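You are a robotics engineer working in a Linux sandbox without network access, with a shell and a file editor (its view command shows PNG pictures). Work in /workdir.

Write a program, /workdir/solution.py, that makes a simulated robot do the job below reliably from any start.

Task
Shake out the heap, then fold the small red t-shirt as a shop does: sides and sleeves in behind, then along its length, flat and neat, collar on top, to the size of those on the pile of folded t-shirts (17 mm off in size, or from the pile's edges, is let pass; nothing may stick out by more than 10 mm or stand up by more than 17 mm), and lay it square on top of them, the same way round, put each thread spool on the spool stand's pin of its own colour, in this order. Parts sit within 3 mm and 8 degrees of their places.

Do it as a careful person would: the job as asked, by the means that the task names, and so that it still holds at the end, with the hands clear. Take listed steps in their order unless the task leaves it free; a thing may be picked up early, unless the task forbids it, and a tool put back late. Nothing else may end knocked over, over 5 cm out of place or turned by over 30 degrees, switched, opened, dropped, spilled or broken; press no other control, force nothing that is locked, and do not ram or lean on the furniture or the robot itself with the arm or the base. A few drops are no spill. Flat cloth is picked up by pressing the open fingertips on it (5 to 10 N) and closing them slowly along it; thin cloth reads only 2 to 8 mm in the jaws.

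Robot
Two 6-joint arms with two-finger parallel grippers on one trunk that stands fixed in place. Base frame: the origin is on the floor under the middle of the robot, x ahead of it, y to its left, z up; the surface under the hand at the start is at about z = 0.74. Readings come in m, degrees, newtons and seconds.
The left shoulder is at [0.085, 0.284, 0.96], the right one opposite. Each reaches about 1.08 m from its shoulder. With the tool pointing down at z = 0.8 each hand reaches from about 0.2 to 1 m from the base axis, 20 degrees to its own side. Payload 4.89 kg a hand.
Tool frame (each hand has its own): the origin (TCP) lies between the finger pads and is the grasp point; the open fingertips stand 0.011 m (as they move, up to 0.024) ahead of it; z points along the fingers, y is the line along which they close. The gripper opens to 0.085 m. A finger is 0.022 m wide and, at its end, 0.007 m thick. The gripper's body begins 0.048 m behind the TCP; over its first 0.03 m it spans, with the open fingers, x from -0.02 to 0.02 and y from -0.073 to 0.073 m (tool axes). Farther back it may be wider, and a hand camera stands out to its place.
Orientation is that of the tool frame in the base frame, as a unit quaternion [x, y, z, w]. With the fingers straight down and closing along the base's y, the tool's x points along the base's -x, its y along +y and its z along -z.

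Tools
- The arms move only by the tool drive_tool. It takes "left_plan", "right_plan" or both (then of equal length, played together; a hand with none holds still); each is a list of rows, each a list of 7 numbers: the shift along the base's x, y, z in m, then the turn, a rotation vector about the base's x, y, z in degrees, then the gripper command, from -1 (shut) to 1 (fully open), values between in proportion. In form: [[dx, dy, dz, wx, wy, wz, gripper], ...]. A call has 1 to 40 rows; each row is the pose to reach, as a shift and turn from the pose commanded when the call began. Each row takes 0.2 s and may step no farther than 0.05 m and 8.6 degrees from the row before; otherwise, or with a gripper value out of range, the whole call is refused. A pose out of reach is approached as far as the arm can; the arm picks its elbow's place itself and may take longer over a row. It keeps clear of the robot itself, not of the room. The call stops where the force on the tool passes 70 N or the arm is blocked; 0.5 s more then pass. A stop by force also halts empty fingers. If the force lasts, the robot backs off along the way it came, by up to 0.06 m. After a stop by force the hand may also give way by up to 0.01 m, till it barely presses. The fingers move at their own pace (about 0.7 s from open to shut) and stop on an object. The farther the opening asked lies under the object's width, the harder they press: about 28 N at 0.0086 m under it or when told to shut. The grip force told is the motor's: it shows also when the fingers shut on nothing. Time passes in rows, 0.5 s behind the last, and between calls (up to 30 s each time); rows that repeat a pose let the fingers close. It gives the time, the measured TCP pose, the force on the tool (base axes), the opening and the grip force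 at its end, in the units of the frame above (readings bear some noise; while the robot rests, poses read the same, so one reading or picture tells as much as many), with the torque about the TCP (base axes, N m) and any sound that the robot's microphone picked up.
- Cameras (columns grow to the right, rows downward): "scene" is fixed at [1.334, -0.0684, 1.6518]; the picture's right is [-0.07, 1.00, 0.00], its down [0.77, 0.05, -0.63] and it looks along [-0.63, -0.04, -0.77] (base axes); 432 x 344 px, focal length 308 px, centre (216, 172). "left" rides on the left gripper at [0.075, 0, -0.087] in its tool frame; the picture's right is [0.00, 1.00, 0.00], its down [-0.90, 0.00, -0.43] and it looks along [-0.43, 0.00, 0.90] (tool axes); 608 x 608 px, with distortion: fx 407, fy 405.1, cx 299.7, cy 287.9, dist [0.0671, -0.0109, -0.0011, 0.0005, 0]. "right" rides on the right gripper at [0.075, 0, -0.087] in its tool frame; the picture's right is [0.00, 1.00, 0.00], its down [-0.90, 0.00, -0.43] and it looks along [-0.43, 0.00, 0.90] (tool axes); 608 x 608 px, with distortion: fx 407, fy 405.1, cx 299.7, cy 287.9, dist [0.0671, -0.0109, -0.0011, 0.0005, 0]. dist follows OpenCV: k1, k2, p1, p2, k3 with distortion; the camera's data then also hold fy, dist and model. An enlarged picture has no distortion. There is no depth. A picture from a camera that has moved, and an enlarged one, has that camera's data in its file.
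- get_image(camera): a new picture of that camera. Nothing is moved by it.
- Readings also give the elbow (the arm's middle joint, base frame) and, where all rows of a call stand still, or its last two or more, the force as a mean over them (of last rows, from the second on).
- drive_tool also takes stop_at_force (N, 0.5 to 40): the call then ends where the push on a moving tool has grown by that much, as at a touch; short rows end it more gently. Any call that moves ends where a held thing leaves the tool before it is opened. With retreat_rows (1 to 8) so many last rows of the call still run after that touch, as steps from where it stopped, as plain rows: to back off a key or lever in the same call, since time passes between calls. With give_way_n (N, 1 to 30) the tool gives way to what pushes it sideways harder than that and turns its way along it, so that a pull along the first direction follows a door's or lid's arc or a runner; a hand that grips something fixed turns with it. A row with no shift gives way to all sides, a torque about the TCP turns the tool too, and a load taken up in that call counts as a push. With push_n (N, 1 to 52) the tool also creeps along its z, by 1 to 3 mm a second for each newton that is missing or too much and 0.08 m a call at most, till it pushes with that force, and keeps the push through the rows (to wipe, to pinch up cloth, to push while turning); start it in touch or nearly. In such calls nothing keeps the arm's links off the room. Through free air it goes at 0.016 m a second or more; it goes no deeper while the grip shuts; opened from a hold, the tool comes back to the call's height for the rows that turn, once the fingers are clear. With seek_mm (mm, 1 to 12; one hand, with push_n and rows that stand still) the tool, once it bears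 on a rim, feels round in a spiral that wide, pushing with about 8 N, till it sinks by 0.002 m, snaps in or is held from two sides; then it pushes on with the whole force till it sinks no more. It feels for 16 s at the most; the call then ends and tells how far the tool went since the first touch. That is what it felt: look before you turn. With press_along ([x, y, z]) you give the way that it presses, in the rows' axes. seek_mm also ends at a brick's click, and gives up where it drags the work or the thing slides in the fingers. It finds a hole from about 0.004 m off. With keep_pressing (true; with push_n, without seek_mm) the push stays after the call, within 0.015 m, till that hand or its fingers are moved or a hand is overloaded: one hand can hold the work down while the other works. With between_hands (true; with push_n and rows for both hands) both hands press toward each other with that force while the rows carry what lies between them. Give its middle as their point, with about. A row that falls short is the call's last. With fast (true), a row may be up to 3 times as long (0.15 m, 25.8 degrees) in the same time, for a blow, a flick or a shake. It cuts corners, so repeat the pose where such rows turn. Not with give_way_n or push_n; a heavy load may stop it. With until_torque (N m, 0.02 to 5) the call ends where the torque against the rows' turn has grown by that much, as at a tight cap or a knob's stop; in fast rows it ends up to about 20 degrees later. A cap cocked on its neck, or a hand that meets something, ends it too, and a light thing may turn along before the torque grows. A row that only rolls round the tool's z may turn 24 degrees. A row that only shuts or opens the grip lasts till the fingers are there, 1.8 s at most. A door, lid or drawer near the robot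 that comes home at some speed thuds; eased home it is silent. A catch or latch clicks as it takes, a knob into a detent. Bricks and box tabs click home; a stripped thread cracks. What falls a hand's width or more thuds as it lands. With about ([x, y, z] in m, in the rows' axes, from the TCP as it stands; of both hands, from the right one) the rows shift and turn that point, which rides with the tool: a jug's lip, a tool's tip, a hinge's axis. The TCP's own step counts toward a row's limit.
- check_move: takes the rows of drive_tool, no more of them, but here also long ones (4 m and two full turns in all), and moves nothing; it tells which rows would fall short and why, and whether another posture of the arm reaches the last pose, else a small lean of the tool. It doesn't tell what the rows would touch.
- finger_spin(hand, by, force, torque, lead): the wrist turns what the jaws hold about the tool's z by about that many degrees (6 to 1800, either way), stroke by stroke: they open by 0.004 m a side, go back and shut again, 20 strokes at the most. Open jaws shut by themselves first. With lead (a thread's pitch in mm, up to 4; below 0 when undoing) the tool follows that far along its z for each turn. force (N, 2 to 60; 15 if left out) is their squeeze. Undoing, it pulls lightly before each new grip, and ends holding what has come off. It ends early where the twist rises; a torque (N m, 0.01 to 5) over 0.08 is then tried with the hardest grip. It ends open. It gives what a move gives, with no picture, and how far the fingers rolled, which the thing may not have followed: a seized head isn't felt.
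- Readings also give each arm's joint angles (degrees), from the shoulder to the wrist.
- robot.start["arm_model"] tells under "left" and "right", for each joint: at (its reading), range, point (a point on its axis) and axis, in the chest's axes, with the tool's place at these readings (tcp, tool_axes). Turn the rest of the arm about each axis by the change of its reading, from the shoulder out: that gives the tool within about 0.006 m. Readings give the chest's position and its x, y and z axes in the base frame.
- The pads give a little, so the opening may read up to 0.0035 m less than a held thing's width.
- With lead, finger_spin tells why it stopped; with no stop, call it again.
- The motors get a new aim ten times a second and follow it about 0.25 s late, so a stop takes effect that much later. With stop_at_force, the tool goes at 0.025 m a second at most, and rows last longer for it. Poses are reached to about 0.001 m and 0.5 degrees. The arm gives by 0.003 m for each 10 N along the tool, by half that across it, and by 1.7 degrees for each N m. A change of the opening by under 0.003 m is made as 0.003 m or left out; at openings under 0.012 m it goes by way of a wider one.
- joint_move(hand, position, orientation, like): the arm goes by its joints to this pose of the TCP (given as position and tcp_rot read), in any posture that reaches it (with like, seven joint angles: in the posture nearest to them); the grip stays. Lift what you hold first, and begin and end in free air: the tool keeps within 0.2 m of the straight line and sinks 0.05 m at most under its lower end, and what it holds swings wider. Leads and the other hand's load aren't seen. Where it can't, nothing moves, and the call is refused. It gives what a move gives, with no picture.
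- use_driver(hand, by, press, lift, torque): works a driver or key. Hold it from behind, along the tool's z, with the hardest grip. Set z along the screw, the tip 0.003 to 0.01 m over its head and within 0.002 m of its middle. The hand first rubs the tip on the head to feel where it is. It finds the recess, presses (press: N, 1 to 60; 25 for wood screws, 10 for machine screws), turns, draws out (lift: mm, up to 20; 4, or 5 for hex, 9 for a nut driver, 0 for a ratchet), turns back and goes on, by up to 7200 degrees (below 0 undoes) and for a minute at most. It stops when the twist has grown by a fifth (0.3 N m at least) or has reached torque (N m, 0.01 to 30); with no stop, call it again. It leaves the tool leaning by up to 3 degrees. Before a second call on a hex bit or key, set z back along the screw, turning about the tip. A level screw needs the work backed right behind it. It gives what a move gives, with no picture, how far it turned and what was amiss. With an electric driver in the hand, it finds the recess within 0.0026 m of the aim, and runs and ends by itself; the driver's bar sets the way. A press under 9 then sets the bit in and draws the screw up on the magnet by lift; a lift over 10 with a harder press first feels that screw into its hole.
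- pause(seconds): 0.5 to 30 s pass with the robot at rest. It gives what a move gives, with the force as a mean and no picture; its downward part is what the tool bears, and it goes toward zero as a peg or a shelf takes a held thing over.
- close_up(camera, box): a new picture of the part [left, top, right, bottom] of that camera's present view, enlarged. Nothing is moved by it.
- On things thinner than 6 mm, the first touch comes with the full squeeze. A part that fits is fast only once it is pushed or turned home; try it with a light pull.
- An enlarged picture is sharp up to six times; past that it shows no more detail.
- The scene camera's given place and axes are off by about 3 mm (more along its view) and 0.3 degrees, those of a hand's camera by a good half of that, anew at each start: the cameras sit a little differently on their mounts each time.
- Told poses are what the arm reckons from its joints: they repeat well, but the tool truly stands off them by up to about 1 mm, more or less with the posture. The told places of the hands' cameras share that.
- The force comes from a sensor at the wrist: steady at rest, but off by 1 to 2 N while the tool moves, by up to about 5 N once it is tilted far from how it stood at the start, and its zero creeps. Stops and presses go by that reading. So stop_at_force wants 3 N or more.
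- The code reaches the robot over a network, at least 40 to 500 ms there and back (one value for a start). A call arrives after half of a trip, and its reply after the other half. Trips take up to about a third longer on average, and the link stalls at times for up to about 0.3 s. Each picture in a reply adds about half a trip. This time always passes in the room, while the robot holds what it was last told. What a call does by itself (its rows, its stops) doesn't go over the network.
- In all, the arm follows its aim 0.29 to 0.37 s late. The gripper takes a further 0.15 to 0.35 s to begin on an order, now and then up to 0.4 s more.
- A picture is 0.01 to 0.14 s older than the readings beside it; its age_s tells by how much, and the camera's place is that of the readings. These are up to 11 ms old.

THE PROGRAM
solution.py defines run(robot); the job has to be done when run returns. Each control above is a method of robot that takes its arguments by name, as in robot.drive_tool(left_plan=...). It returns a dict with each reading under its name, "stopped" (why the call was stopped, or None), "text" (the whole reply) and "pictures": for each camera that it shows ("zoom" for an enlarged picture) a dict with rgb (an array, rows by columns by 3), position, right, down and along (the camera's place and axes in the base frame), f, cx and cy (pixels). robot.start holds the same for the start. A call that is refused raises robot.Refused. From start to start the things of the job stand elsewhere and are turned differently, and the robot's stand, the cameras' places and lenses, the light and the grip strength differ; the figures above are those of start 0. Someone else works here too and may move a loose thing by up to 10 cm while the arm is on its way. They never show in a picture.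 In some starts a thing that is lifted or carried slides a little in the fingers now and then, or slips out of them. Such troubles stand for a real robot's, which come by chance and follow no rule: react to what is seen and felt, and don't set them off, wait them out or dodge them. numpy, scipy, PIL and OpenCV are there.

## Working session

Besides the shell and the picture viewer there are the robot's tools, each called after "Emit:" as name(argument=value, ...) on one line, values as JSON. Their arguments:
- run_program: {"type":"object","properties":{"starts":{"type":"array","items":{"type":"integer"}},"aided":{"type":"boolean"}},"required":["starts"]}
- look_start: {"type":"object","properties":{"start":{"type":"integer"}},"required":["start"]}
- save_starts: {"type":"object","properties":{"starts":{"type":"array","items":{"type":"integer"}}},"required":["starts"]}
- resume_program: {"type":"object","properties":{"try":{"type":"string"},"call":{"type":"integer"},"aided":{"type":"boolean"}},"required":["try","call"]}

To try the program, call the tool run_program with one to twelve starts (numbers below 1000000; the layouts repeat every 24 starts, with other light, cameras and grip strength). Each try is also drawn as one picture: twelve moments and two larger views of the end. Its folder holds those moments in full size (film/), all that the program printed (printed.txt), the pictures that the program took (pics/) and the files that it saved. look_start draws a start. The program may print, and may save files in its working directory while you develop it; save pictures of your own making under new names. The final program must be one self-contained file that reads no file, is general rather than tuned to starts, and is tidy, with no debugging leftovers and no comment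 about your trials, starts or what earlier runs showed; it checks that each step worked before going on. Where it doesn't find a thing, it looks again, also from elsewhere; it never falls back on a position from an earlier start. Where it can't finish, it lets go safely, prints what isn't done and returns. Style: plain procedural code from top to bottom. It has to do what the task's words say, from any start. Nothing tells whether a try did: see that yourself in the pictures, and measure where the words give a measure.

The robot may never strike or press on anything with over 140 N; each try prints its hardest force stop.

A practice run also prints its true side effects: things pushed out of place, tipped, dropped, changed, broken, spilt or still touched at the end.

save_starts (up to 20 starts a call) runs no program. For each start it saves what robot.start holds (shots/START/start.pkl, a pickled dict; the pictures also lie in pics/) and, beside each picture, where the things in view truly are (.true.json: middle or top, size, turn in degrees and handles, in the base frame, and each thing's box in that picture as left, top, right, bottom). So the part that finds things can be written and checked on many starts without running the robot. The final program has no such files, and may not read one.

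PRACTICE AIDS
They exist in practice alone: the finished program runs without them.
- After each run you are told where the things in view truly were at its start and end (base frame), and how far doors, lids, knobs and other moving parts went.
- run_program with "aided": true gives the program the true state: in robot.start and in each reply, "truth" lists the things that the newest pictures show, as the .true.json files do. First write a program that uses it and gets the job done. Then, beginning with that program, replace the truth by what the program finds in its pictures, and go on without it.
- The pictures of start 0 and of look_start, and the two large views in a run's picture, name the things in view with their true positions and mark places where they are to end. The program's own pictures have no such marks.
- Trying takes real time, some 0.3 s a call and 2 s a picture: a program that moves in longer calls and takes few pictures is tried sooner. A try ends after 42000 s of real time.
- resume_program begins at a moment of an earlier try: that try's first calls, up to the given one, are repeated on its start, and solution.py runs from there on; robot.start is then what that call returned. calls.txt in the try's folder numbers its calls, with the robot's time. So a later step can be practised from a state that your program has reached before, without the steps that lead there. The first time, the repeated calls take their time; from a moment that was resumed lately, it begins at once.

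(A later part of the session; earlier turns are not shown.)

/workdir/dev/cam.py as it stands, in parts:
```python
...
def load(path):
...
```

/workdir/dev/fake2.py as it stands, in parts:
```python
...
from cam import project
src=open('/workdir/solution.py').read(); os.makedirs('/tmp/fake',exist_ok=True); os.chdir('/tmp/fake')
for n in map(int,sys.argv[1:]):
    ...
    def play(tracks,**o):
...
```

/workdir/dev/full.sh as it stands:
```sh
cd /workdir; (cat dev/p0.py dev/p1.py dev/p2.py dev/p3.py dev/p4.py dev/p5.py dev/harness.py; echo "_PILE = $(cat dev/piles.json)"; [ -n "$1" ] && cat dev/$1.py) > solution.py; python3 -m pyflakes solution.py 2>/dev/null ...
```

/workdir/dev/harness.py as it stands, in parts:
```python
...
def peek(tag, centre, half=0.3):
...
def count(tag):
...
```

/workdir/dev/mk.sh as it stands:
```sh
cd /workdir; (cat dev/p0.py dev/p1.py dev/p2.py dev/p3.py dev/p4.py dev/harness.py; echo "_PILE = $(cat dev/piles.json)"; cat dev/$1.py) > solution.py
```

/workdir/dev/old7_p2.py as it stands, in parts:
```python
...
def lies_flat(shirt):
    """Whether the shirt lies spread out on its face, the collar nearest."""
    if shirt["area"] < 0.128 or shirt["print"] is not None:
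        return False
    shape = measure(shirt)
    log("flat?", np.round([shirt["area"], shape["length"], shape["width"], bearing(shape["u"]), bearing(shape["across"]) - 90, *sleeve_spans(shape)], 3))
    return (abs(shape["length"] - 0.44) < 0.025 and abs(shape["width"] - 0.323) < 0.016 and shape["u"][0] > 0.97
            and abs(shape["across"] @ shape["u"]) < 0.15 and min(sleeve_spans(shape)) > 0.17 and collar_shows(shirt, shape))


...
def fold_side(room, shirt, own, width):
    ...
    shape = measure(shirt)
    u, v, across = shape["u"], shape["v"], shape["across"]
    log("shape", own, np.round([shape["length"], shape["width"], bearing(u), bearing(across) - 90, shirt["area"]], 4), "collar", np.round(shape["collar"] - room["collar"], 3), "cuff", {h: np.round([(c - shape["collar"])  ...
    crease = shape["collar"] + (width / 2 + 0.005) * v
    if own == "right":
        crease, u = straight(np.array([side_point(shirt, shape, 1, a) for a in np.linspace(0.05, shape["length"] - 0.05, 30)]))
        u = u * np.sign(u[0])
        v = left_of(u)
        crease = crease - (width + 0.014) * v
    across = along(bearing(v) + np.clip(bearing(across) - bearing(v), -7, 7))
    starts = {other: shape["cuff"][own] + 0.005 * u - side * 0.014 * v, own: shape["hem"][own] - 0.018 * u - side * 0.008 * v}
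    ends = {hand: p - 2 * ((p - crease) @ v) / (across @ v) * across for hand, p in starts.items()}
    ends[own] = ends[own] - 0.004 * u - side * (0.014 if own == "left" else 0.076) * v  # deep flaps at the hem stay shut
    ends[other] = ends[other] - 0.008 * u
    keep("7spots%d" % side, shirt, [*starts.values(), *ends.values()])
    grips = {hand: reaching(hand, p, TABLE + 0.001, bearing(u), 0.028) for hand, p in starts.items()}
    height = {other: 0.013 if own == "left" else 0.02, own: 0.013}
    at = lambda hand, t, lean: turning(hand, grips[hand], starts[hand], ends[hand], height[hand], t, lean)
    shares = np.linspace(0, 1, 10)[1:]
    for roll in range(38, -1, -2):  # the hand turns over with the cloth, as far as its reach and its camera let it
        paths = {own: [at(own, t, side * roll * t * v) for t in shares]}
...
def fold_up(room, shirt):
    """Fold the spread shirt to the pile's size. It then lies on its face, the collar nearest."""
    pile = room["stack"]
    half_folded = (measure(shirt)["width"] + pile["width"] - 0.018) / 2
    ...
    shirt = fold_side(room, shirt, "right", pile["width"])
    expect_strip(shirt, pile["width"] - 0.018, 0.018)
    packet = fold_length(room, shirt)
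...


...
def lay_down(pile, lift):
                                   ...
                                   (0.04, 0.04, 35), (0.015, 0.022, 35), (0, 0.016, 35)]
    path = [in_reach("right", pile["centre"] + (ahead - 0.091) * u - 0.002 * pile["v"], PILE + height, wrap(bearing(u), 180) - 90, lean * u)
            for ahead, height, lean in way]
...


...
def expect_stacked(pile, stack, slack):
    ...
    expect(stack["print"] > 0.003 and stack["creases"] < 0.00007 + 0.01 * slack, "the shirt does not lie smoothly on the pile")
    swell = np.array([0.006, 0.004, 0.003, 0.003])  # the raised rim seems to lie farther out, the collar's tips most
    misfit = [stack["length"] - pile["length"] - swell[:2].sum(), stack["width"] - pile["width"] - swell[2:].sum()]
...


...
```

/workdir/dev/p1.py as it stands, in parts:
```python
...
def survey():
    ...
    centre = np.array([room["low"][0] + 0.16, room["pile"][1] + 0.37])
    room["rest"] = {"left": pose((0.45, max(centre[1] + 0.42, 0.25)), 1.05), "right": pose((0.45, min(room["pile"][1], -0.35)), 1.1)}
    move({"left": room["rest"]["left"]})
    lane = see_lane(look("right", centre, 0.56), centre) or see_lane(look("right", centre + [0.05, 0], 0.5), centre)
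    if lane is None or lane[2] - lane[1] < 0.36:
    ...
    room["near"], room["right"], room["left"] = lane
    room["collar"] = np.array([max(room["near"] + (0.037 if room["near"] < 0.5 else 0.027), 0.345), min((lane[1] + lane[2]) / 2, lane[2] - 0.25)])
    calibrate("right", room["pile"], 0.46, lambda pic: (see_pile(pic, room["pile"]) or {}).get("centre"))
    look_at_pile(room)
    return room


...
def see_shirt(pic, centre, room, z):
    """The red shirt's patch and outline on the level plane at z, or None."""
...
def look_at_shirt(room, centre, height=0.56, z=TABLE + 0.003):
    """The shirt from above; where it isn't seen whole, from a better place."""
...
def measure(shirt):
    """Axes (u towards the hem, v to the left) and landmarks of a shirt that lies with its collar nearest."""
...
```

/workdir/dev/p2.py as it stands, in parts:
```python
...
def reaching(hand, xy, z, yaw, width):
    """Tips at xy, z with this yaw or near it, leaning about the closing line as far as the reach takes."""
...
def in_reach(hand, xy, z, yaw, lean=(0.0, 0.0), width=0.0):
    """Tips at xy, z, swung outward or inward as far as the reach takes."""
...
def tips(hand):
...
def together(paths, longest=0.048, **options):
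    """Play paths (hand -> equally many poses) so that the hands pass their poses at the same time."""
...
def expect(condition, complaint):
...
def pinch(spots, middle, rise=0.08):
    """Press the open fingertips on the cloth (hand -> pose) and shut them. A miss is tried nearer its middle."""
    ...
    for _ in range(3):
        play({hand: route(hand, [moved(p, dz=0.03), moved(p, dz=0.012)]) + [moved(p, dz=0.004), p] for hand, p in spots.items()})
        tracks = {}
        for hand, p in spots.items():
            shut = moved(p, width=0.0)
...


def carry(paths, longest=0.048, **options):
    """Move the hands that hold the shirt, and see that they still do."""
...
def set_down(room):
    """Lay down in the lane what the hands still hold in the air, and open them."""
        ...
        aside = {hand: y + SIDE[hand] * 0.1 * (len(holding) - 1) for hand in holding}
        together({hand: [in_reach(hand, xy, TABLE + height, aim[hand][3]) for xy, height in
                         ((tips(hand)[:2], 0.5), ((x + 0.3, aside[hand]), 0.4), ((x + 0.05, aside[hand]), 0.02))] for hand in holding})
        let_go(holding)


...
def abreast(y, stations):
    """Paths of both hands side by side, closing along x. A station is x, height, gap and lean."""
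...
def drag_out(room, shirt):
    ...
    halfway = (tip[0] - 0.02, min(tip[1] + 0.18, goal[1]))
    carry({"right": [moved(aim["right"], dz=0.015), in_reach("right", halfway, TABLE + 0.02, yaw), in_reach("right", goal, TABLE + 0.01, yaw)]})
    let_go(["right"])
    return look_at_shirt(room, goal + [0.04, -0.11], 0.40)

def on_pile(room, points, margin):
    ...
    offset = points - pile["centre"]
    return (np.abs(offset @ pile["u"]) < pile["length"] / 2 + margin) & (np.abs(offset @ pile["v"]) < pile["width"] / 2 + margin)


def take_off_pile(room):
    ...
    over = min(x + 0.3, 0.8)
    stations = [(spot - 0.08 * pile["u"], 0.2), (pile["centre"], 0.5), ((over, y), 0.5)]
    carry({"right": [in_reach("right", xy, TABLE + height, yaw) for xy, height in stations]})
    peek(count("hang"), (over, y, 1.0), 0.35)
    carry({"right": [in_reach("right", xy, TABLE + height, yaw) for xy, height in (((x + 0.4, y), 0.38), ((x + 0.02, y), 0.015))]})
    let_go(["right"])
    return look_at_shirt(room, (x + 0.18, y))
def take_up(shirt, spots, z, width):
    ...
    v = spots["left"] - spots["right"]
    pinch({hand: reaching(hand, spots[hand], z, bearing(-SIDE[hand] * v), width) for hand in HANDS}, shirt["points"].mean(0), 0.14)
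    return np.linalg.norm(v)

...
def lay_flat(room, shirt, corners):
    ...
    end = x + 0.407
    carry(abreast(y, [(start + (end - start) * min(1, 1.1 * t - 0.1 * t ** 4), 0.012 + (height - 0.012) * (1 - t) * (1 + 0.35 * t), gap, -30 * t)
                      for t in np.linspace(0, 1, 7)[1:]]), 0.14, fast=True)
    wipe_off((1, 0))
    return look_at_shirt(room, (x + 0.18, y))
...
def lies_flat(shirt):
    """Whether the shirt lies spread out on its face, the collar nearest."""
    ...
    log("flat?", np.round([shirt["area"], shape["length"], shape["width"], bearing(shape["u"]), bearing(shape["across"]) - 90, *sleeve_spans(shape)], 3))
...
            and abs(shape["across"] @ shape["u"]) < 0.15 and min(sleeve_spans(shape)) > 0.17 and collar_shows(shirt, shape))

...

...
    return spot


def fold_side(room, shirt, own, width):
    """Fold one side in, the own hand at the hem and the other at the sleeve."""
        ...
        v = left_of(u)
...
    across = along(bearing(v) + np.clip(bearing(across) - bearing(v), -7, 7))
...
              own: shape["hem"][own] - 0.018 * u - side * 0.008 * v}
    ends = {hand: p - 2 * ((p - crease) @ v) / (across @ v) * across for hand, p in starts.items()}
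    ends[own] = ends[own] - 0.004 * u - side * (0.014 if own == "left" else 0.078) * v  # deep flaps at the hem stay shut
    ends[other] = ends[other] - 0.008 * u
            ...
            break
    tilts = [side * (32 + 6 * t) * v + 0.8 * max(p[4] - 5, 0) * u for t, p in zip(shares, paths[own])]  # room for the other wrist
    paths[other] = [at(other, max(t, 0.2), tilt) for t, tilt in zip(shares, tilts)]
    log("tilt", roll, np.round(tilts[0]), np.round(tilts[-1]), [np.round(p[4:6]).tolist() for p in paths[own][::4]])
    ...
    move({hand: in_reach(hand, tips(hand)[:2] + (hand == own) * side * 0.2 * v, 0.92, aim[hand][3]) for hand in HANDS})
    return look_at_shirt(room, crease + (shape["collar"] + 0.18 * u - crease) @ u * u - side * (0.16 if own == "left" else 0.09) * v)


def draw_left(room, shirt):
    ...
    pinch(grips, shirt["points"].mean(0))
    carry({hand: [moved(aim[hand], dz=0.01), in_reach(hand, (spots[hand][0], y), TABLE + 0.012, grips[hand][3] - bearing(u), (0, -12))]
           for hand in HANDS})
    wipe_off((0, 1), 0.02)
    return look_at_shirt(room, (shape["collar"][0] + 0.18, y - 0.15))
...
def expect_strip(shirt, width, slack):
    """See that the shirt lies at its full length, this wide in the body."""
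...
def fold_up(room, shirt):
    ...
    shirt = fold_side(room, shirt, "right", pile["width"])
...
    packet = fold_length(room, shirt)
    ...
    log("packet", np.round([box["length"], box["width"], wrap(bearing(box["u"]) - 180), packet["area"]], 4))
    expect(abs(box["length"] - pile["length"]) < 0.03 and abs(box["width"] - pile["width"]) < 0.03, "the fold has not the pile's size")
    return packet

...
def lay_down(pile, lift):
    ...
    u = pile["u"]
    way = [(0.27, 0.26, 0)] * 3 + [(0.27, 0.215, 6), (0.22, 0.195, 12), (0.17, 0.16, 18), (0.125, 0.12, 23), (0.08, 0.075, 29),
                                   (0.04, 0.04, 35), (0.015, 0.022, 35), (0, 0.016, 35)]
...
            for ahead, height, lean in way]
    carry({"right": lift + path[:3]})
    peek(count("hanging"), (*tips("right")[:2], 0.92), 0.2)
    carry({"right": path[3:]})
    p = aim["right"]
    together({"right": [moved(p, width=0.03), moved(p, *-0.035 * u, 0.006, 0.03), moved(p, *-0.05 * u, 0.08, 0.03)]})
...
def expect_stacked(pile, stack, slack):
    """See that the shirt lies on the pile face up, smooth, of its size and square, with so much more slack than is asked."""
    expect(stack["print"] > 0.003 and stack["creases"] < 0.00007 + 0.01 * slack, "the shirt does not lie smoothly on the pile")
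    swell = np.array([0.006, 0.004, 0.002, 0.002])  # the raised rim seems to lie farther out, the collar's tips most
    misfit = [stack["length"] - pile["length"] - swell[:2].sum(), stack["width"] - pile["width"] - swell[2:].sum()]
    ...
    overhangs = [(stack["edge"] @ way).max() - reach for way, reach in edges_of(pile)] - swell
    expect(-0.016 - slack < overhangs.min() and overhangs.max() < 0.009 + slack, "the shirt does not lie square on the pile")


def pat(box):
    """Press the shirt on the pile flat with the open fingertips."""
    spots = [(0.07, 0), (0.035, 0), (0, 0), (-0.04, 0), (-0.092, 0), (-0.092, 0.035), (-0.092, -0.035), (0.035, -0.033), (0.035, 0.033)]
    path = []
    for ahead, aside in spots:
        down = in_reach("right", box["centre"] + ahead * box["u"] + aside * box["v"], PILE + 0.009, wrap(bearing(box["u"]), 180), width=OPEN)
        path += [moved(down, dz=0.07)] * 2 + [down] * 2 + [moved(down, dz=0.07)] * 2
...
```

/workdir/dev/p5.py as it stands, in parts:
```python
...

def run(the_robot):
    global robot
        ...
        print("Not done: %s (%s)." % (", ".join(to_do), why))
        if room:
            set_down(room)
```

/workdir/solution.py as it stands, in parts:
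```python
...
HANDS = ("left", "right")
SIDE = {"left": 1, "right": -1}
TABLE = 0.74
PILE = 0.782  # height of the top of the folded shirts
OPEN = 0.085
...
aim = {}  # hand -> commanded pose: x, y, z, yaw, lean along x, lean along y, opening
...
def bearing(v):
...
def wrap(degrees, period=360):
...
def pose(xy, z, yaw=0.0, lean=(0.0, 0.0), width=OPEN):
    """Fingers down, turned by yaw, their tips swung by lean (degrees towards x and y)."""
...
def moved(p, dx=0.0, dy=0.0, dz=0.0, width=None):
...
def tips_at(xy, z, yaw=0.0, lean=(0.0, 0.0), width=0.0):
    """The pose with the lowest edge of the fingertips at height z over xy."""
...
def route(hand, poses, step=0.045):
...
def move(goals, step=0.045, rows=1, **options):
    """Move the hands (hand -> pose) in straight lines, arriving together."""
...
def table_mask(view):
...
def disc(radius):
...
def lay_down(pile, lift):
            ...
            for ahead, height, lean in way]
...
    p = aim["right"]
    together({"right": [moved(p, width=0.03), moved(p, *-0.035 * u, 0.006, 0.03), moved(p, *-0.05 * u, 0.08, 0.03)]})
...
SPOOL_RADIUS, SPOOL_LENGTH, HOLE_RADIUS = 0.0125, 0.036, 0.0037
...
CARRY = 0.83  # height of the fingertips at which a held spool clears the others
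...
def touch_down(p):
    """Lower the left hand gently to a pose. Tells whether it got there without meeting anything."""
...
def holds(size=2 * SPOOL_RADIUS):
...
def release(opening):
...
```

```bash
cd /workdir; cat dev/p3.py dev/p4.py
```

```text
# ---------------------------------------------------------------- finding the spools and their pins

SPOOL_RADIUS, SPOOL_LENGTH, HOLE_RADIUS = 0.0125, 0.036, 0.0037
BOARD, STAND, PIN = 0.749, 0.762, 0.791  # heights of their tops
DISC_RADIUS = 0.019  # of the coloured disc round each pin
PINS = np.array([(-40, -54), (-40, 0), (-40, 54), (0, -27), (0, 27), (40, -54), (40, 54)]) / 1000
THREADS = {"red": (1.1, 0.15), "orange": (0.65, 0.85), "yellow": (0.22, 1.1), "green": (-0.45, 0.57),
           "blue": (-0.3, -0.4), "purple": (0.45, -0.55), "black": (0.08, 0.08)}  # redness and yellowness
WAYS = along(np.arange(0, 360, 5)).T


def sample(view, points):
    """The colours of a top view at these points."""
    cells = ((points - view["origin"]) / view["res"]).astype(np.float32)
    return cv2.remap(view["rgb"], cells[..., 1], cells[..., 0], cv2.INTER_LINEAR).astype(np.float32)


def tint_of(colours):
    r, g, b = np.median(colours.reshape(-1, 3), 0) + 6
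    return np.log([r / g, g / b])


def unlikeness(tint, colour):
    """How far a tint is from a thread's colour, which glare may pale and shade may deepen."""
    grey = np.array(THREADS["black"])
    full = np.array(THREADS[colour]) - grey
    share = np.clip((tint - grey) @ full / max(full @ full, 1e-6), 0.4, 1.6)
    return np.linalg.norm(tint - grey - share * full)


def edge_score(view, points, normals):
    """For each place, how well the edges round it match an outline of points with normals (1 at best)."""
    if "slope" not in view:
        image = np.log(cv2.GaussianBlur(view["rgb"].astype(np.float32), (0, 0), 0.8) + 12)
        gx, gy = (cv2.Sobel(image, cv2.CV_32F, *order) / 8 for order in ((0, 1), (1, 0)))
        view["slope"] = ((gx + 1j * gy) ** 2).sum(-1) / ((gx ** 2 + gy ** 2).sum(-1) + 0.0012) * view["seen"]
    size = int(np.abs(points).max() / view["res"]) + 3
    cells = np.stack(np.mgrid[-size:size + 1, -size:size + 1], -1)
    weights = np.exp(-((cells[:, :, None] - points / view["res"]) ** 2).sum(-1) / 1.3)
    kernel = weights @ (normals @ [1, 1j]) ** 2 / weights.sum()
    return sum(cv2.filter2D(part(view["slope"]).astype(np.float32), -1, part(kernel).astype(np.float32))
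               for part in (np.real, np.imag))


def fit_rim(view, centre, radius):
    """The exact middle of a round edge near centre, and the share of the edge that agrees with it."""
    for span in (0.004, 0.002):
        radii = radius + np.linspace(-span, span, 33)
        profile = cv2.GaussianBlur(sample(view, centre + WAYS[:, None] * radii[None, :, None]), (5, 1), 0)
        step = np.linalg.norm(profile[:, 4:] - profile[:, :-4], axis=-1)
        weight = np.maximum(step - 0.7 * step.max(1, keepdims=True), 0) + 1e-9
        found = (weight * radii[2:-2]).sum(1) / weight.sum(1)
        terms, good = np.c_[WAYS, np.ones(len(WAYS))], np.ones(len(WAYS), bool)
        for slack in (0.002, 0.001, 0.0006, 0.0005):
            fit = np.linalg.lstsq(terms[good], found[good], rcond=None)[0]
            good = np.abs(terms @ fit - found) < slack
        centre = centre + fit[:2]
    return centre, good.mean()


def see_pins(pic, centre, half):
    """The places of the stand's seven pins, or None."""
    view = top_view(pic, centre, half, STAND)
    score, best, pins = edge_score(view, DISC_RADIUS * WAYS, WAYS), 0.3, None
    for turn in range(0, 360, 2):
        pattern = PINS @ np.array([along(turn), along(turn + 90)])
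        total = sum(np.roll(score, -np.round(pin / view["res"]).astype(int), (0, 1)) for pin in pattern) / len(PINS)
        if total.max() > best:
            best, pins = total.max(), pattern + view["xy"].reshape(-1, 2)[total.argmax()]
    V["stand"] = round(float(best), 2)
    if pins is None:
        return None
    view = top_view(pic, pins.mean(0), 0.11, STAND, 0.0005)
    fits = [fit_rim(view, pin, DISC_RADIUS) for pin in pins]
    V["q"] = [round(f[1], 2) for f in fits]
    return np.array([place if share > 0.6 else pin for pin, (place, share) in zip(pins, fits)])


def see_upright(pic, centre, half):
    """The places of the standing spools, known by their round ends with a hole in the middle."""
    view = top_view(pic, centre, half, BOARD + SPOOL_LENGTH)
    score = edge_score(view, SPOOL_RADIUS * WAYS, WAYS) + edge_score(view, HOLE_RADIUS * WAYS, WAYS)
    V["up"] = np.round(np.sort(score[(score > 1.0) & (score == cv2.dilate(score, disc(10)))])[::-1], 2)
    return list(view["xy"][(score > 1.33) & (score == cv2.dilate(score, disc(10)))])


def see_patches(pic, centre, half, pins):
    """The places of patches as large as a spool that are neither table, board nor stand."""
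    view = top_view(pic, centre, half, TABLE + SPOOL_RADIUS)
    ground = largest(table_mask(view), view)
    if not ground.any():
        return []
    free = np.zeros(ground.shape, np.uint8)
    cv2.fillConvexPoly(free, cv2.convexHull(cv2.findNonZero(ground.astype(np.uint8))), 1)
    middle, size, turn = cv2.minAreaRect(((pins - view["origin"]) / view["res"])[:, ::-1].astype(np.float32))
    cv2.fillConvexPoly(free, cv2.boxPoints((middle, np.add(size, 0.054 / view["res"]), turn)).astype(np.int32), 0)
    red, yellow, bright = tints(view["rgb"])
    red, yellow = red - np.median(red[ground]), yellow - np.median(yellow[ground])
    other = (np.hypot(red - np.clip(red, 0, 0.2), yellow) > 0.3) | (bright < 0.4 * np.median(bright[ground]))
    count, labels = cv2.connectedComponents(cv2.morphologyEx(free * (other & view["seen"]), cv2.MORPH_OPEN, disc(6)))
    return [view["xy"][labels == k].mean(0) for k in range(1, count) if 0.00025 < area(labels == k, view) < 0.003]


def see_lying(pic, centre, half, foot):
    """Middle and bearing of the axis of a spool that lies near centre, seen from straight above, or None."""
    view = top_view(pic, centre, half, foot + SPOOL_RADIUS)
    marks = [(a, b, 0, 1) for a in np.linspace(-0.017, 0.017, 24) for b in (-SPOOL_RADIUS, SPOOL_RADIUS)]
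    marks += [(a, b, 1, 0) for a in (-0.0183, -0.015, 0.015, 0.0183) for b in np.linspace(-0.01, 0.01, 12)]
    marks, best, found = np.array(marks), 0.5, None
    for turn in range(0, 180, 3):
        axes = np.array([along(turn), along(turn + 90)])
        score = edge_score(view, marks[:, :2] @ axes, marks[:, 2:] @ axes)
        if score.max() > best:
            best, found = score.max(), (view["xy"].reshape(-1, 2)[score.argmax()], turn)
    V["lying"] = round(float(best), 2)
    return found


def held_tint():
    """The tint of the thread between the left hand's fingers."""
    pic, ahead = picture("left"), along(aim["left"][3])
    points = [(*(b * left_of(ahead) - 0.0115 * ahead), z)
              for b in np.linspace(-0.004, 0.004, 7) for z in np.linspace(-0.006, 0.006, 7)]
    pixels = project(pic, tips("left") + points).astype(int)
    return tint_of(pic["rgb"][pixels[:, 1], pixels[:, 0]])


# ---------------------------------------------------------------- putting the spools on their pins

CARRY = 0.83  # height of the fingertips at which a held spool clears the others
LOOKS = [(0, 0), (0, -0.2), (0.2, 0), (0, 0.15), (-0.08, 0), (0.25, -0.25), (0, -0.4)]  # from the spools' corner


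def touch_down(p):
    """Lower the left hand gently to a pose. Tells whether it got there without meeting anything."""
    return move({"left": p}, stop_at_force=4)


def holds(size=2 * SPOOL_RADIUS):
    return size - 0.005 < reading["left_width"] < size + 0.003


def release(opening):
    p = moved(aim["left"], width=opening)
    play({"left": [p] + line(p, moved(p, dz=0.07), 0.025)})


def take(p, opening, size=2 * SPOOL_RADIUS):
    """Shut the fingers on a spool at a pose. Where that fails they open and rise again."""
    down = moved(p, width=opening)
    play({"left": route("left", [moved(down, dz=0.075), moved(down, dz=0.035)])})
    if touch_down(down):
        play({"left": [moved(p, width=0.0)]})
        if holds(size):
            return True
    release(opening)
    return False


def clearest(place, grips, opening, things):
    """Of the grips (yaw, height of the tips) the first whose fingers keep clear of things (place, radius)."""
    def clearance(p):
        corners = [place + side * (opening / 2 + 0.005) * along(p[3] + 90) + edge * along(p[3])
                   for side in (-1, 1) for edge in (-0.007, 0.007)]
        return min([0.012] + [np.linalg.norm(corner - at) - radius for corner in corners for at, radius in things])

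    poses = [tips_at(place, z, yaw, -lean * along(yaw)) for lean in sorted(range(-30, 41, 5), key=abs) for yaw, z in grips]
    return max((p for p in poses if reachable("left", p)), key=clearance, default=None)


def carrying(grip, xy, z, yaw):
    """The pose that has the tips at xy, z and holds a thing as level as it was in the pose grip."""
    return tips_at(xy, z, yaw, (grip[4:6] @ along(grip[3])) * along(yaw))


def on_stand(stand, place):
    return cv2.pointPolygonTest(cv2.convexHull(stand["pins"].astype(np.float32)), tuple(map(float, place)), True) > -0.025


def find_stand(room):
    """The stand's pins and their colours. The left camera is calibrated on it."""
    for offset in LOOKS:
        centre = room["spools"] + offset
        pics = [look("left", centre, 0.44)]
        pins = see_pins(pics[0], centre, 0.28)
        if pins is None:
            continue
        middle = lambda places: None if places is None else places.mean(0)
        pics += calibrate("left", pins.mean(0), 0.22, lambda pic: middle(see_pins(pic, pins.mean(0), 0.2)))
        seen = []
        for pic in pics:
            places = see_pins(pic, pins.mean(0), 0.2)
            if places is not None:
                view = top_view(pic, places.mean(0), 0.11, STAND)
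                seen.append([tint_of(sample(view, (place + 0.014 * WAYS)[None])) for place in places])
        deepest = [max(looks, key=lambda tint: np.linalg.norm(tint - THREADS["black"])) for looks in zip(*seen)]
        order = linear_sum_assignment([[unlikeness(tint, colour) for colour in THREADS] for tint in deepest])[1]
        log("discs", [(list(THREADS)[k], np.round(t, 2).tolist()) for k, t in zip(order, deepest)], camera_shift)
        return {"pins": pins, "colours": [list(THREADS)[k] for k in order], "filled": set(), "missed": set()}
    raise Stuck("the spool stand is not to be seen")


def look_over_spools(stand, centre):
    """Bring the stand's record up to date, and list the loose spools that stand and those that may lie."""
    pic = look("left", centre, 0.44)
    pins = see_pins(pic, centre, 0.28)
    upright = see_upright(pic, centre, 0.34)
    log("overview", V["stand"], V["up"])
    if pins is not None:
        stand["pins"] = pins
    patches = [place for place in see_patches(pic, centre, 0.34, stand["pins"])
               if all(np.linalg.norm(place - other) > 0.025 for other in upright)]
    eye = pic["position"]
    for k in list(stand["filled"]):
        top = eye[:2] + (stand["pins"][k] - eye[:2]) * (1 + (STAND - BOARD) / (eye[2] - STAND - SPOOL_LENGTH))
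        others = [place for place in upright if np.linalg.norm(place - top) > 0.006]
        if pins is not None and len(others) == len(upright):
            stand["filled"].remove(k)
        upright = others
    return upright, patches


def fetch_lying(stand, place, axis, others, spot, across, by_sides):
    """Lay a lying spool at the spot, with its axis across. Tells whether it was brought there."""
    foot = STAND if on_stand(stand, place) else TABLE
    things = [(other, 0.017) for other in others]
    for k, pin in enumerate(stand["pins"]):
        things.append((pin, 0.028 if foot == TABLE else SPOOL_RADIUS if k in stand["filled"] else HOLE_RADIUS))
    grips = [(wrap(axis + 90, 180), foot + 0.01), (wrap(axis, 180), foot + 0.006)]
    grip = clearest(place, grips[by_sides:], 0.05, things)
    if grip is None:
        return False
    by_ends = grip[3] == grips[0][0]
    size = SPOOL_LENGTH if by_ends else 2 * SPOOL_RADIUS
    if not take(grip, size + 0.013, size):
        return False
    down = carrying(grip, spot, TABLE + 0.001, across - 90 * by_ends)
    brought = play({"left": route("left", [moved(grip, dz=0.065), moved(down, dz=0.08), moved(down, dz=0.03)], 0.03)})
    if brought:
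        touch_down(down)
    release(size + 0.013)
    return brought


def stand_up(room, stand, place, axis, others, by_sides):
    """Bring a lying spool to the free lane and tip it upright there. Tells where it stands, or None."""
    spot = np.array([max(room["near"] + 0.15, 0.52), room["left"] - 0.15])
    across = bearing(spot - base["left"][:2]) + 90
    if not fetch_lying(stand, place, axis, others, spot, across, by_sides):
        return None
    found = see_lying(look("left", spot, 0.24, aim["left"][3]), spot, 0.05, TABLE)
    log("lying again", V["lying"], found, spot, across)
    if found is None or abs(wrap(found[1] - across, 180)) > 25:
        return None
    place, yaw = found[0], across + wrap(found[1] - across, 180)
    ahead = along(yaw)
    grip, down = tips_at(place - 0.006 * ahead, TABLE + 0.0025, yaw, -50 * ahead), tips_at(place, TABLE + 0.001, yaw, 40 * ahead)
    if not take(grip, 0.05):
        return None
    if play({"left": route("left", [moved(grip, dz=0.04), moved(down, dz=0.045), moved(down, dz=0.018)], 0.02)}):
        touch_down(down)
    release(0.05)
    return place


def thread_on(stand, k, grip):
    """Lower the held spool over a pin; one that was missed before is felt for. Tells whether it went on."""
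    for _ in range(3):
        above = moved(viewing("left", stand["pins"][k], 0.22), width=0.0)
        pins = see_pins(picture("left"), stand["pins"][k], 0.2) if move({"left": above}, 0.03) and holds() else None
        if pins is None:
            return False
        shift, stand["pins"] = np.linalg.norm(pins[k] - stand["pins"][k]), pins
        if shift < 0.015:
            break
    at = lambda z: carrying(grip, stand["pins"][k], z, 0.0)
    if not play({"left": route("left", [at(CARRY), at(PIN + 0.03)], 0.03)}):
        return False
    touch_down(at(STAND + 0.01))
    log("inserted to", round(tips("left")[2], 4))
    if tips("left")[2] > PIN + 0.004 and holds() and k in stand["missed"]:
        play({"left": [aim["left"]] * 2}, push_n=5, seek_mm=4)
        log("sought to", np.round(tips("left") - [*pins[k], 0], 4))
    if tips("left")[2] > PIN + 0.004:
        stand["missed"].add(k)
        return False
    return True


def put_spool(stand, place, others):
    """Take a standing spool and put it on the pin of its colour."""
    pic = look("left", place, 0.22)
    near = sorted(see_upright(pic, place, 0.06), key=lambda seen: np.linalg.norm(seen - place))
    if not near:
        return
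    place = fit_rim(top_view(pic, near[0], 0.03, BOARD + SPOOL_LENGTH, 0.0005), near[0], SPOOL_RADIUS)[0]
    things = [(other, SPOOL_RADIUS) for other in [*stand["pins"], *others] if np.linalg.norm(other - place) > 0.012]
    z = (STAND if on_stand(stand, place) else BOARD) + 0.015
    grip = clearest(place, [(yaw, z) for yaw in sorted(range(-90, 91, 15), key=abs)], 0.04, things)
    if grip is None or not take(grip, 0.04):
        return
    if move({"left": carrying(grip, place, CARRY, grip[3])}, 0.025):
        tint = held_tint()
        k = min(set(range(len(PINS))) - stand["filled"], key=lambda k: unlikeness(tint, stand["colours"][k]))
        log("colour", stand["colours"][k], np.round(tint, 2), sorted((round(unlikeness(tint, c), 2), c) for c in THREADS)[:2], "grip", np.round(grip[3:6]))
        if thread_on(stand, k, grip):
            stand["filled"].add(k)
            release(0.036)
            return
    if holds():  # set it back, to take it afresh
        back = [carrying(grip, tips("left")[:2], CARRY, aim["left"][3]), carrying(grip, place, CARRY, grip[3]), moved(grip, dz=0.02)]
        if play({"left": route("left", back, 0.03)}):
            touch_down(moved(grip, dz=-0.012))
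    release(0.04)


def put_spools(room):
    room["spools"] = np.array([room["near"] + 0.16, room["left"] + 0.09])
    stand, misses, blanks = find_stand(room), 0, []
    for attempt in range(36):
        upright, patches = look_over_spools(stand, room["spools"] + LOOKS[misses % len(LOOKS)])
        patches = [place for place in patches if all(np.linalg.norm(place - blank) > 0.015 for blank in blanks)]
        log("filled", stand["filled"], "upright", np.round(upright, 3).tolist(), "patches", np.round(patches, 3).tolist())
        if len(stand["filled"]) == len(PINS):
            return
        if upright:
            place = min(upright, key=lambda place: np.linalg.norm(place - stand["pins"].mean(0)))
            put_spool(stand, place, upright + patches)
            continue
        if patches:
            blanks.append(patches.pop(attempt % len(patches)))
            found = see_lying(look("left", blanks[-1], 0.24), blanks[-1], 0.05, TABLE)
        else:  # a spool that has slipped may lie between the pins
            misses += 1
            middle = stand["pins"].mean(0)
            found = see_lying(look("left", middle, 0.3), middle, 0.11, STAND) if misses % len(LOOKS) == 1 else None
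        log("lying", V["lying"], found)
        if found:
            misses, blanks = 0, [blank for blank in blanks if np.linalg.norm(blank - found[0]) > 0.04]
            place = stand_up(room, stand, *found, patches, attempt % 3 == 2)
            if place is not None:
                put_spool(stand, place, patches)
    missing = [colour for k, colour in enumerate(stand["colours"]) if k not in stand["filled"]]
    raise Stuck("these spools are not on their pins: " + ", ".join(missing))
```

```bash
cd /workdir; cp dev/p2.py dev/old7_p2.py; python3 - <<'E'
s=open('dev/p2.py').read()
def rep(a,b):
    global s
    assert s.count(a)==1,a
    s=s.replace(a,b)
rep('and shape["u"][0] > 0.97\n','and -6 < bearing(shape["u"]) < 9\n')
rep('crease = crease - (width + 0.014) * v','crease = crease - (width + 0.018) * v')
rep('0.014 if own == "left" else 0.076','0.014 if own == "left" else 0.078')
rep('''def fold_side(room, shirt, own, width):''','''def clear_of_things(shirt, spot, way):
    """The spot, moved along way till the fingers have nothing but shirt and table round them."""
    things = ~table_mask(shirt) & shirt["seen"] & (cv2.dilate(shirt["mask"].astype(np.uint8), disc(4)) == 0)
    things = shirt["xy"][cv2.morphologyEx(things.astype(np.uint8), cv2.MORPH_OPEN, disc(4)) > 0]
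    for _ in range(7):
        if (np.linalg.norm(things - spot, axis=1) < 0.036).any():
            spot = spot + 0.005 * way
    return spot


def fold_side(room, shirt, own, width):''')
rep('''    starts = {other: shape["cuff"][own] + 0.005 * u - side * 0.014 * v, own: shape["hem"][own] - 0.018 * u - side * 0.008 * v}
''','''    starts = {other: clear_of_things(shirt, shape["cuff"][own] + 0.005 * u - side * 0.014 * v, -side * v - 0.4 * u),
              own: shape["hem"][own] - 0.018 * u - side * 0.008 * v}
''')
rep('(ahead - 0.091) * u - 0.002 * pile["v"]','(ahead - 0.093) * u + 0.03 * ahead * pile["v"]')
rep('swell = np.array([0.006, 0.004, 0.003, 0.003])','swell = np.array([0.006, 0.004, 0.002, 0.002])')
rep('expect_strip(shirt, pile["width"] - 0.018, 0.018)','expect_strip(shirt, pile["width"] - 0.018, 0.02)')
open('dev/p2.py','w').write(s)
E
cat > dev/strip.py <<'E'
import re
s=''.join(open('/workdir/dev/p%d.py'%k).read() for k in range(6))
def rep(a,b):
    global s
    assert s.count(a)==1,a
    s=s.replace(a,b)
s=re.sub(r'V\.get\("\w+", ([\d.]+)\)',r'\1',s)
s=''.join(l for l in s.splitlines(True) if not re.match(r'\s*(log\(|keep\(|peek\(|report\(|V\[|robot = Spy)',l))
rep('''    carry({"right": lift + path[:3]})
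    carry({"right": path[3:]})
''','''    carry({"right": lift + path})
''')
rep('''(pile["centre"], 0.5), ((over, y), 0.5)]
''','''(pile["centre"], 0.5), ((over, y), 0.5)]
''')
open('/workdir/solution.py','w').write(s)
E
python3 dev/strip.py; python3 -m pyflakes solution.py; grep -nE "\bV\b|log\(|keep\(|peek|truth|Spy" solution.py; wc solution.py; awk '{ if (length($0)>130) n++ } END {print n}' solution.py; cat dev/fake2.py | head -70
```

```text
202:    return np.log(c[..., 0] / c[..., 1]), np.log(c[..., 1] / c[..., 2]), c.max(-1)
917:    shade = cv2.morphologyEx(np.log(tints(shirt["rgb"])[2]), cv2.MORPH_BLACKHAT, disc(5))
1016:    return np.log([r / g, g / b])
1030:        image = np.log(cv2.GaussianBlur(view["rgb"].astype(np.float32), (0, 0), 0.8) + 12)
 1353  8856 65796 solution.py
15
"""Dry run with the shirt's shape chosen by the step that looks at it."""
import sys,os,inspect,traceback,numpy as np,cv2
sys.path.insert(0,'/workdir/dev'); from fake import Fake
from cam import project
src=open('/workdir/solution.py').read(); os.makedirs('/tmp/fake',exist_ok=True); os.chdir('/tmp/fake')
for n in map(int,sys.argv[1:]):
    g={}; exec(compile(src,'/workdir/solution.py','exec'),g); f=Fake(n); f.pile=g['_PILE'][str(n)]
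    if os.path.exists('log.txt'): os.remove('log.txt')
    R={}
    def stub():
        b=[x for x in f.truth if 'board' in x['name']][0]['centre']; lo,hi=g['_COR'][n]; px,py,pa=f.pile
        room=g['find_table'](); room.update(near=b[0]-0.225,right=lo,left=hi,rest={'left':g['pose']((0.45,0.4),1.05),'right':g['pose']((0.45,min(py,-.35)),1.1)},pile=np.array([px,py]),collar=np.array([max(b[0]-0.188-0.01*(b[0]>0.73),0.345),min((lo+hi)/2,hi-0.25)]))
        room['stack']=dict(centre=room['pile'],u=g['along'](pa),v=g['along'](pa+90),length=0.218,width=0.18); R.update(room); return room
    g['survey']=stub; g['look_at_pile']=lambda room:None; g['put_spools']=lambda room:None
    old=f.get_image; S={'stack':0}
    def gi(camera):
        out=old(camera)
        if camera=='scene': return out
        st=inspect.stack(); names=[x.function for x in st]; who=names[names.index('look_at_shirt')+1]; fr=st[names.index('look_at_shirt')+1].frame
        p=out['pictures'][camera]; im=np.zeros((608,608,3),np.uint8)+np.array([150,170,150],np.uint8); c=R['collar']; z=0.743; pr=None
        H=np.array([[0.015,0],[0,0.05],[0.045,0.15],[0.105,0.245],[0.185,0.2],[0.18,0.162],[0.44,0.162]]); full=np.vstack([H,H[::-1]*[1,-1]])
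        rect=lambda a,b,w:np.array([[a,-w],[a,w],[b,w],[b,-w]])
        pile=R['stack']; A=np.array([pile['u'],pile['v']])
        if who=='do_shirt' and not S['stack']: P=np.array([x for x in f.truth if 'red t-' in x['name']][0]['corners'])[:,:2]
        elif who=='drag_out': P=np.array([[0,0.02],[0.08,-0.02],[0.14,-0.24],[0,-0.2]])+[min(R['near']+0.4,0.85),c[1]+0.1]
        elif who=='shake_out': P=rect(0,0.33,0.16)+c
        elif who in('lay_flat','free_sleeves'): P=full+c
        elif who=='draw_left' or (who=='fold_side' and fr.f_locals['own']=='left'): P=np.c_[full[:,0],np.minimum(full[:,1],0.09)]+c+[0,0.12*(who=='draw_left')]
        elif who=='fold_side' : P=np.array([[0,-.09],[0,.09],[.445,.072],[.445,-.072]])+c+[0,.12]
        elif who=='take_off_pile' and 'spot' in fr.f_locals: P=rect(0,0.42,0.1)+c
        elif who in('fold_length','stack_up'): P=rect(0,0.225,0.09)+c+[0,.12]
        else:
            S['stack']+=who=='look_at_stack'; off=np.array([0,0.04 if S['stack']<3 else [0.012,-0.011,0][S['stack']%3]]); z=0.796
            P=(rect(-.112,.112,.09)+off)@A+pile['centre']; pr=(rect(-.1,-.04,.055)+off)@A+pile['centre']
        cv2.fillPoly(im,[project(p,np.c_[P,np.full(len(P),z)]).astype(np.int32)],(190,80,70))
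        if pr is not None: cv2.fillPoly(im,[project(p,np.c_[pr,np.full(4,z)]).astype(np.int32)],(230,230,220))
        p['rgb']=im; return out
    f.get_image=gi
    from clear import clearance
    CL={}; _play=g['play']
    def play(tracks,**o):
        st=inspect.stack(); names=[x.function for x in st]
        who=[x for x in st if x.function in('drag_out','shake_out','lay_flat','free_sleeves','fold_side','draw_left','fold_length','stack_up')]
        if who and os.environ.get('CL'):
            key=who[0].function+str(who[0].frame.f_locals.get('own','')); n_=max(map(len,tracks.values()))
            for k in range(n_):
                P={h:(tracks[h][min(k,len(tracks[h])-1)] if h in tracks else g['aim'][h]) for h in('left','right')}
                c=clearance(g,P['left'],P['right']); CL[key]=min(CL.get(key,(9,)),(*c,who[0].lineno,k))
        return _play(tracks,**o)
    g['play']=play
    try: g['run'](f); print(n,'ok',f.st['time_s'],[l.strip()[:40] for l in open('log.txt') if l.startswith(('SPOILED','PUSH'))])
    except Exception: print(n); traceback.print_exc(limit=-3)
    if CL: print('   near %.2f'%R['near'],' | '.join('%s %d %s-%s L%d r%d'%(k,v[0]*1000,*v[1:]) for k,v in CL.items() if v[0]<0.08))
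python3.13: No module named pyflakes
```

```bash
cd /workdir; python3 - <<'E'
def edit(f,pairs):
    s=open(f).read()
    for a,b in pairs:
        assert s.count(a)==1,a
        s=s.replace(a,b)
    open(f,'w').write(s)
edit('dev/p2.py',[('''    stations = [(spot - 0.08 * pile["u"], 0.2), (pile["centre"], 0.5), ((over, y), 0.5)]
    carry({"right": [in_reach("right", xy, TABLE + height, yaw) for xy, height in stations]})
    peek(count("hang"), (over, y, 1.0), 0.35)
    carry({"right": [in_reach("right", xy, TABLE + height, yaw) for xy, height in (((x + 0.4, y), 0.38), ((x + 0.02, y), 0.015))]})
''','''    up = [(spot - 0.08 * pile["u"], 0.2), (pile["centre"], 0.5), ((over, y), 0.5)]
    down = [((x + 0.4, y), 0.38), ((x + 0.02, y), 0.015)]
    for stations in (up, down):
        carry({"right": [in_reach("right", xy, TABLE + height, yaw) for xy, height in stations]})
'''),
('''        play({hand: route(hand, [moved(p, dz=0.03), moved(p, dz=0.012)]) + [moved(p, dz=0.004), p] for hand, p in spots.items()})
''','''        play({hand: route(hand, [moved(p, dz=0.03), moved(p, dz=0.012)]) + [moved(p, dz=0.004), p]
              for hand, p in spots.items()})
'''),
('''    carry({"right": [moved(aim["right"], dz=0.015), in_reach("right", halfway, TABLE + 0.02, yaw), in_reach("right", goal, TABLE + 0.01, yaw)]})
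''','''    carry({"right": [moved(aim["right"], dz=0.015), in_reach("right", halfway, TABLE + 0.02, yaw),
                     in_reach("right", goal, TABLE + 0.01, yaw)]})
'''),
('''    return (np.abs(offset @ pile["u"]) < pile["length"] / 2 + margin) & (np.abs(offset @ pile["v"]) < pile["width"] / 2 + margin)
''','''    return np.maximum(np.abs(offset @ pile["u"]) - pile["length"] / 2, np.abs(offset @ pile["v"]) - pile["width"] / 2) < margin
'''),
('''    pinch({hand: reaching(hand, spots[hand], z, bearing(-SIDE[hand] * v), width) for hand in HANDS}, shirt["points"].mean(0), 0.14)
''','''    grips = {hand: reaching(hand, spots[hand], z, bearing(-SIDE[hand] * v), width) for hand in HANDS}
    pinch(grips, shirt["points"].mean(0), 0.14)
'''),
('''    carry(abreast(y, [(start + (end - start) * min(1, 1.1 * t - 0.1 * t ** 4), 0.012 + (height - 0.012) * (1 - t) * (1 + 0.35 * t), gap, -30 * t)
''','''    carry(abreast(y, [(start + (end - start) * min(1, 1.1 * t - 0.1 * t ** 4),
                       0.012 + (height - 0.012) * (1 - t) * (1 + 0.35 * t), gap, -30 * t)
'''),
('''    return (abs(shape["length"] - 0.44) < 0.025 and abs(shape["width"] - 0.323) < 0.016 and -6 < bearing(shape["u"]) < 9
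''','''    return (abs(shape["length"] - 0.44) < 0.025 and abs(shape["width"] - 0.323) < 0.016 and -6 < bearing(shape["u"]) < 9
'''),
('''    tilts = [side * (32 + 6 * t) * v + 0.8 * max(p[4] - 5, 0) * u for t, p in zip(shares, paths[own])]  # room for the other wrist
''','''    tilts = [side * (32 + 6 * t) * v + 0.8 * max(p[4] - 5, 0) * u for t, p in zip(shares, paths[own])]  # wrists apart
'''),
('''    return look_at_shirt(room, crease + (shape["collar"] + 0.18 * u - crease) @ u * u - side * (0.16 if own == "left" else 0.09) * v)
''','''    level = crease + (shape["collar"] + 0.18 * u - crease) @ u * u
    return look_at_shirt(room, level - side * (0.16 if own == "left" else 0.09) * v)
'''),
('''    carry({hand: [moved(aim[hand], dz=0.01), in_reach(hand, (spots[hand][0], y), TABLE + 0.012, grips[hand][3] - bearing(u), (0, -12))]
           for hand in HANDS})
''','''    ends = {hand: in_reach(hand, (spots[hand][0], y), TABLE + 0.012, grips[hand][3] - bearing(u), (0, -12)) for hand in HANDS}
    carry({hand: [moved(aim[hand], dz=0.01), ends[hand]] for hand in HANDS})
'''),
('''    expect(abs(box["length"] - pile["length"]) < 0.03 and abs(box["width"] - pile["width"]) < 0.03, "the fold has not the pile's size")
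''','''    expect(all(abs(box[size] - pile[size]) < 0.03 for size in ("length", "width")), "the fold has not the pile's size")
'''),
('''    way = [(0.27, 0.26, 0)] * 3 + [(0.27, 0.215, 6), (0.22, 0.195, 12), (0.17, 0.16, 18), (0.125, 0.12, 23), (0.08, 0.075, 29),
                                   (0.04, 0.04, 35), (0.015, 0.022, 35), (0, 0.016, 35)]
    path = [in_reach("right", pile["centre"] + (ahead - 0.093) * u + 0.03 * ahead * pile["v"], PILE + height, wrap(bearing(u), 180) - 90, lean * u)
            for ahead, height, lean in way]
    carry({"right": lift + path[:3]})
    peek(count("hanging"), (*tips("right")[:2], 0.92), 0.2)
    carry({"right": path[3:]})
''','''    way = [(0.27, 0.26, 0), (0.27, 0.215, 6), (0.22, 0.195, 12), (0.17, 0.16, 18), (0.125, 0.12, 23), (0.08, 0.075, 29),
           (0.04, 0.04, 35), (0.015, 0.022, 35), (0, 0.016, 35)]
    path = [in_reach("right", pile["centre"] + (ahead - 0.093) * u + 0.03 * ahead * pile["v"], PILE + height,
                     wrap(bearing(u), 180) - 90, lean * u) for ahead, height, lean in way]
    carry({"right": lift + [path[0]] * 4})  # it stops swinging meanwhile
    peek(count("hanging"), (*tips("right")[:2], 0.92), 0.2)
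    carry({"right": path[1:]})
'''),
('''    expect(stack["print"] > 0.003 and stack["creases"] < 0.00007 + 0.01 * slack, "the shirt does not lie smoothly on the pile")
''','''    expect(stack["print"] > 0.003 and stack["creases"] < 0.00007 + 0.01 * slack, "the shirt does not lie smoothly")
'''),
('''    expect(-0.016 - slack < overhangs.min() and overhangs.max() < 0.009 + slack, "the shirt does not lie square on the pile")
''','''    expect(-0.016 - slack < overhangs.min() and overhangs.max() < 0.009 + slack, "the shirt does not lie square")
'''),
('''    spots = [(0.07, 0), (0.035, 0), (0, 0), (-0.04, 0), (-0.092, 0), (-0.092, 0.035), (-0.092, -0.035), (0.035, -0.033), (0.035, 0.033)]
    path = []
''','''    spots = [(0.07, 0), (0.035, 0), (0, 0), (-0.04, 0), (-0.092, 0),
             (-0.092, 0.035), (-0.092, -0.035), (0.035, -0.033), (0.035, 0.033)]
    path, yaw = [], wrap(bearing(box["u"]), 180)
'''),
('''PILE + 0.009, wrap(bearing(box["u"]), 180), width=OPEN)''','''PILE + 0.009, yaw, width=OPEN)'''),
('''        together({hand: [in_reach(hand, xy, TABLE + height, aim[hand][3]) for xy, height in
                         ((tips(hand)[:2], 0.5), ((x + 0.3, aside[hand]), 0.4), ((x + 0.05, aside[hand]), 0.02))] for hand in holding})
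''','''        together({hand: [in_reach(hand, xy, TABLE + height, aim[hand][3]) for xy, height in
                         ((tips(hand)[:2], 0.5), ((x + 0.3, aside[hand]), 0.4), ((x + 0.05, aside[hand]), 0.02))]
                  for hand in holding})
'''),
])
edit('dev/p1.py',[
('''    room["rest"] = {"left": pose((0.45, max(centre[1] + 0.42, 0.25)), 1.05), "right": pose((0.45, min(room["pile"][1], -0.35)), 1.1)}
''','''    room["rest"] = {"left": pose((0.45, max(centre[1] + 0.42, 0.25)), 1.05),
                    "right": pose((0.45, min(room["pile"][1], -0.35)), 1.1)}
'''),
('''    room["collar"] = np.array([max(room["near"] + (0.037 if room["near"] < 0.5 else 0.027), 0.345), min((lane[1] + lane[2]) / 2, lane[2] - 0.25)])
''','''    room["collar"] = np.array([max(room["near"] + (0.037 if room["near"] < 0.5 else 0.027), 0.345),
                               min((room["right"] + room["left"]) / 2, room["left"] - 0.25)])
''')])
edit('dev/p5.py',[('''def run(the_robot):''','''def give_up(room):
    """Put down whatever the hands still hold."""
    if aim["left"][6] == 0 and (holds() or holds(SPOOL_LENGTH)):
        spot = (room["collar"][0] + 0.1, room["left"] - 0.15)
        move({"left": tips_at(spot, CARRY)}, 0.03)
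        touch_down(tips_at(spot, TABLE + 0.001))
        release(0.05)
    set_down(room)


def run(the_robot):'''),('''        if room:
            set_down(room)''','''        if room:
            give_up(room)''')])
s=open('dev/strip.py').read()
s=s[:s.index("rep('''    carry")]+"open('/workdir/solution.py','w').write(s)\n"
open('dev/strip.py','w').write(s)
E
sh dev/full.sh; CL=1 python3 dev/fake2.py 0 3 9 20; python3 dev/strip.py; awk 'length($0)>126 {print FNR": "length($0)}' solution.py
python3 - <<'E'
import sys,glob; sys.path[:0]=['/workdir/dev','/workdir']
import numpy as np, solution as S
from cam import load
for d in sorted(glob.glob('/workdir/runs/025_*')):
    out=[]
    for f in sorted(glob.glob(d+'/pics/*_right.png'))[5:]:
        p=load(f[:-4]); c=p['position'][:2]
        sh=S.see_shirt(p,c,dict(near=c[0]-0.3,low=[0,-2]),0.743)
        if sh and sh['area']>0.135 and S.lies_flat(sh) or (sh and sh['area']>0.135 and d.endswith('75')):
            m=S.measure(sh); s0=m['cuff']['left']+0.005*m['u']-0.014*m['v']
            out.append(round((s0-S.clear_of_things(sh,s0,-m['v']-0.4*m['u']))@m['v']*1000))
    print(d[-2:],out,end='; ')
E
```

```text
Done.
0 ok 398.7 ['SPOILED the shirt does not lie square', 'PUSH [ 0.013 -0.011] -90']
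   near 0.48 shake_out 73 w2-w3 L642 r24 | fold_sideleft 47 w2-w3 L838 r4 | draw_left 13 w2-w3 L860 r0 | fold_sideright 28 w3-w2 L838 r8 | fold_length 45 w3-w3 L883 r3
Done.
3 ok 400.8 ['SPOILED the shirt does not lie square', 'PUSH [ 0.0127 -0.0098] -90']
   near 0.53 shake_out 31 w2-w3 L644 r0 | fold_sideleft 34 w2-w3 L838 r3 | draw_left 11 w2-w3 L856 r12 | fold_sideright 38 w3-w2 L838 r4 | fold_length 45 w3-w3 L883 r3
Done.
9 ok 206.2 ['PUSH [ 0.0133 -0.0104] 90', 'PUSH [ 0.0123 -0.0098] -90']
   near 0.33 draw_left 53 w2-w3 L860 r0 | fold_sideright 75 w3-w2 L832 r17 | fold_length 41 w3-w3 L883 r3
Done.
20 ok 427.8 ['SPOILED the shirt does not lie square', 'SPOILED in spread the shirt lies out of ', 'PUSH [ 0.0128 -0.0097] -90']
   near 0.23 shake_out 33 w3-upper L642 r20 | free_sleeves 50 w3-upper L758 r18 | draw_left 70 w2-w2 L859 r1 | fold_sideright 30 w2-upper L832 r19 | fold_length 37 w3-w3 L883 r3
603: 127
712: 138
798: 127
873: 127
904: 128
1257: 129
1308: 133
52 [0, 0]; 54 [0, 0]; 55 [0, 0]; 57 [0, 0]; 59 [0, 0]; 61 [0, 0]; 62 [0, 0, 0, 0, 0]; 68 [0, 0, 0, 0, 0, 0]; 69 [0, 0, 0, 0]; 70 [0, 0]; 72 [0, 0, 0]; 75 [0, 35]; 
```

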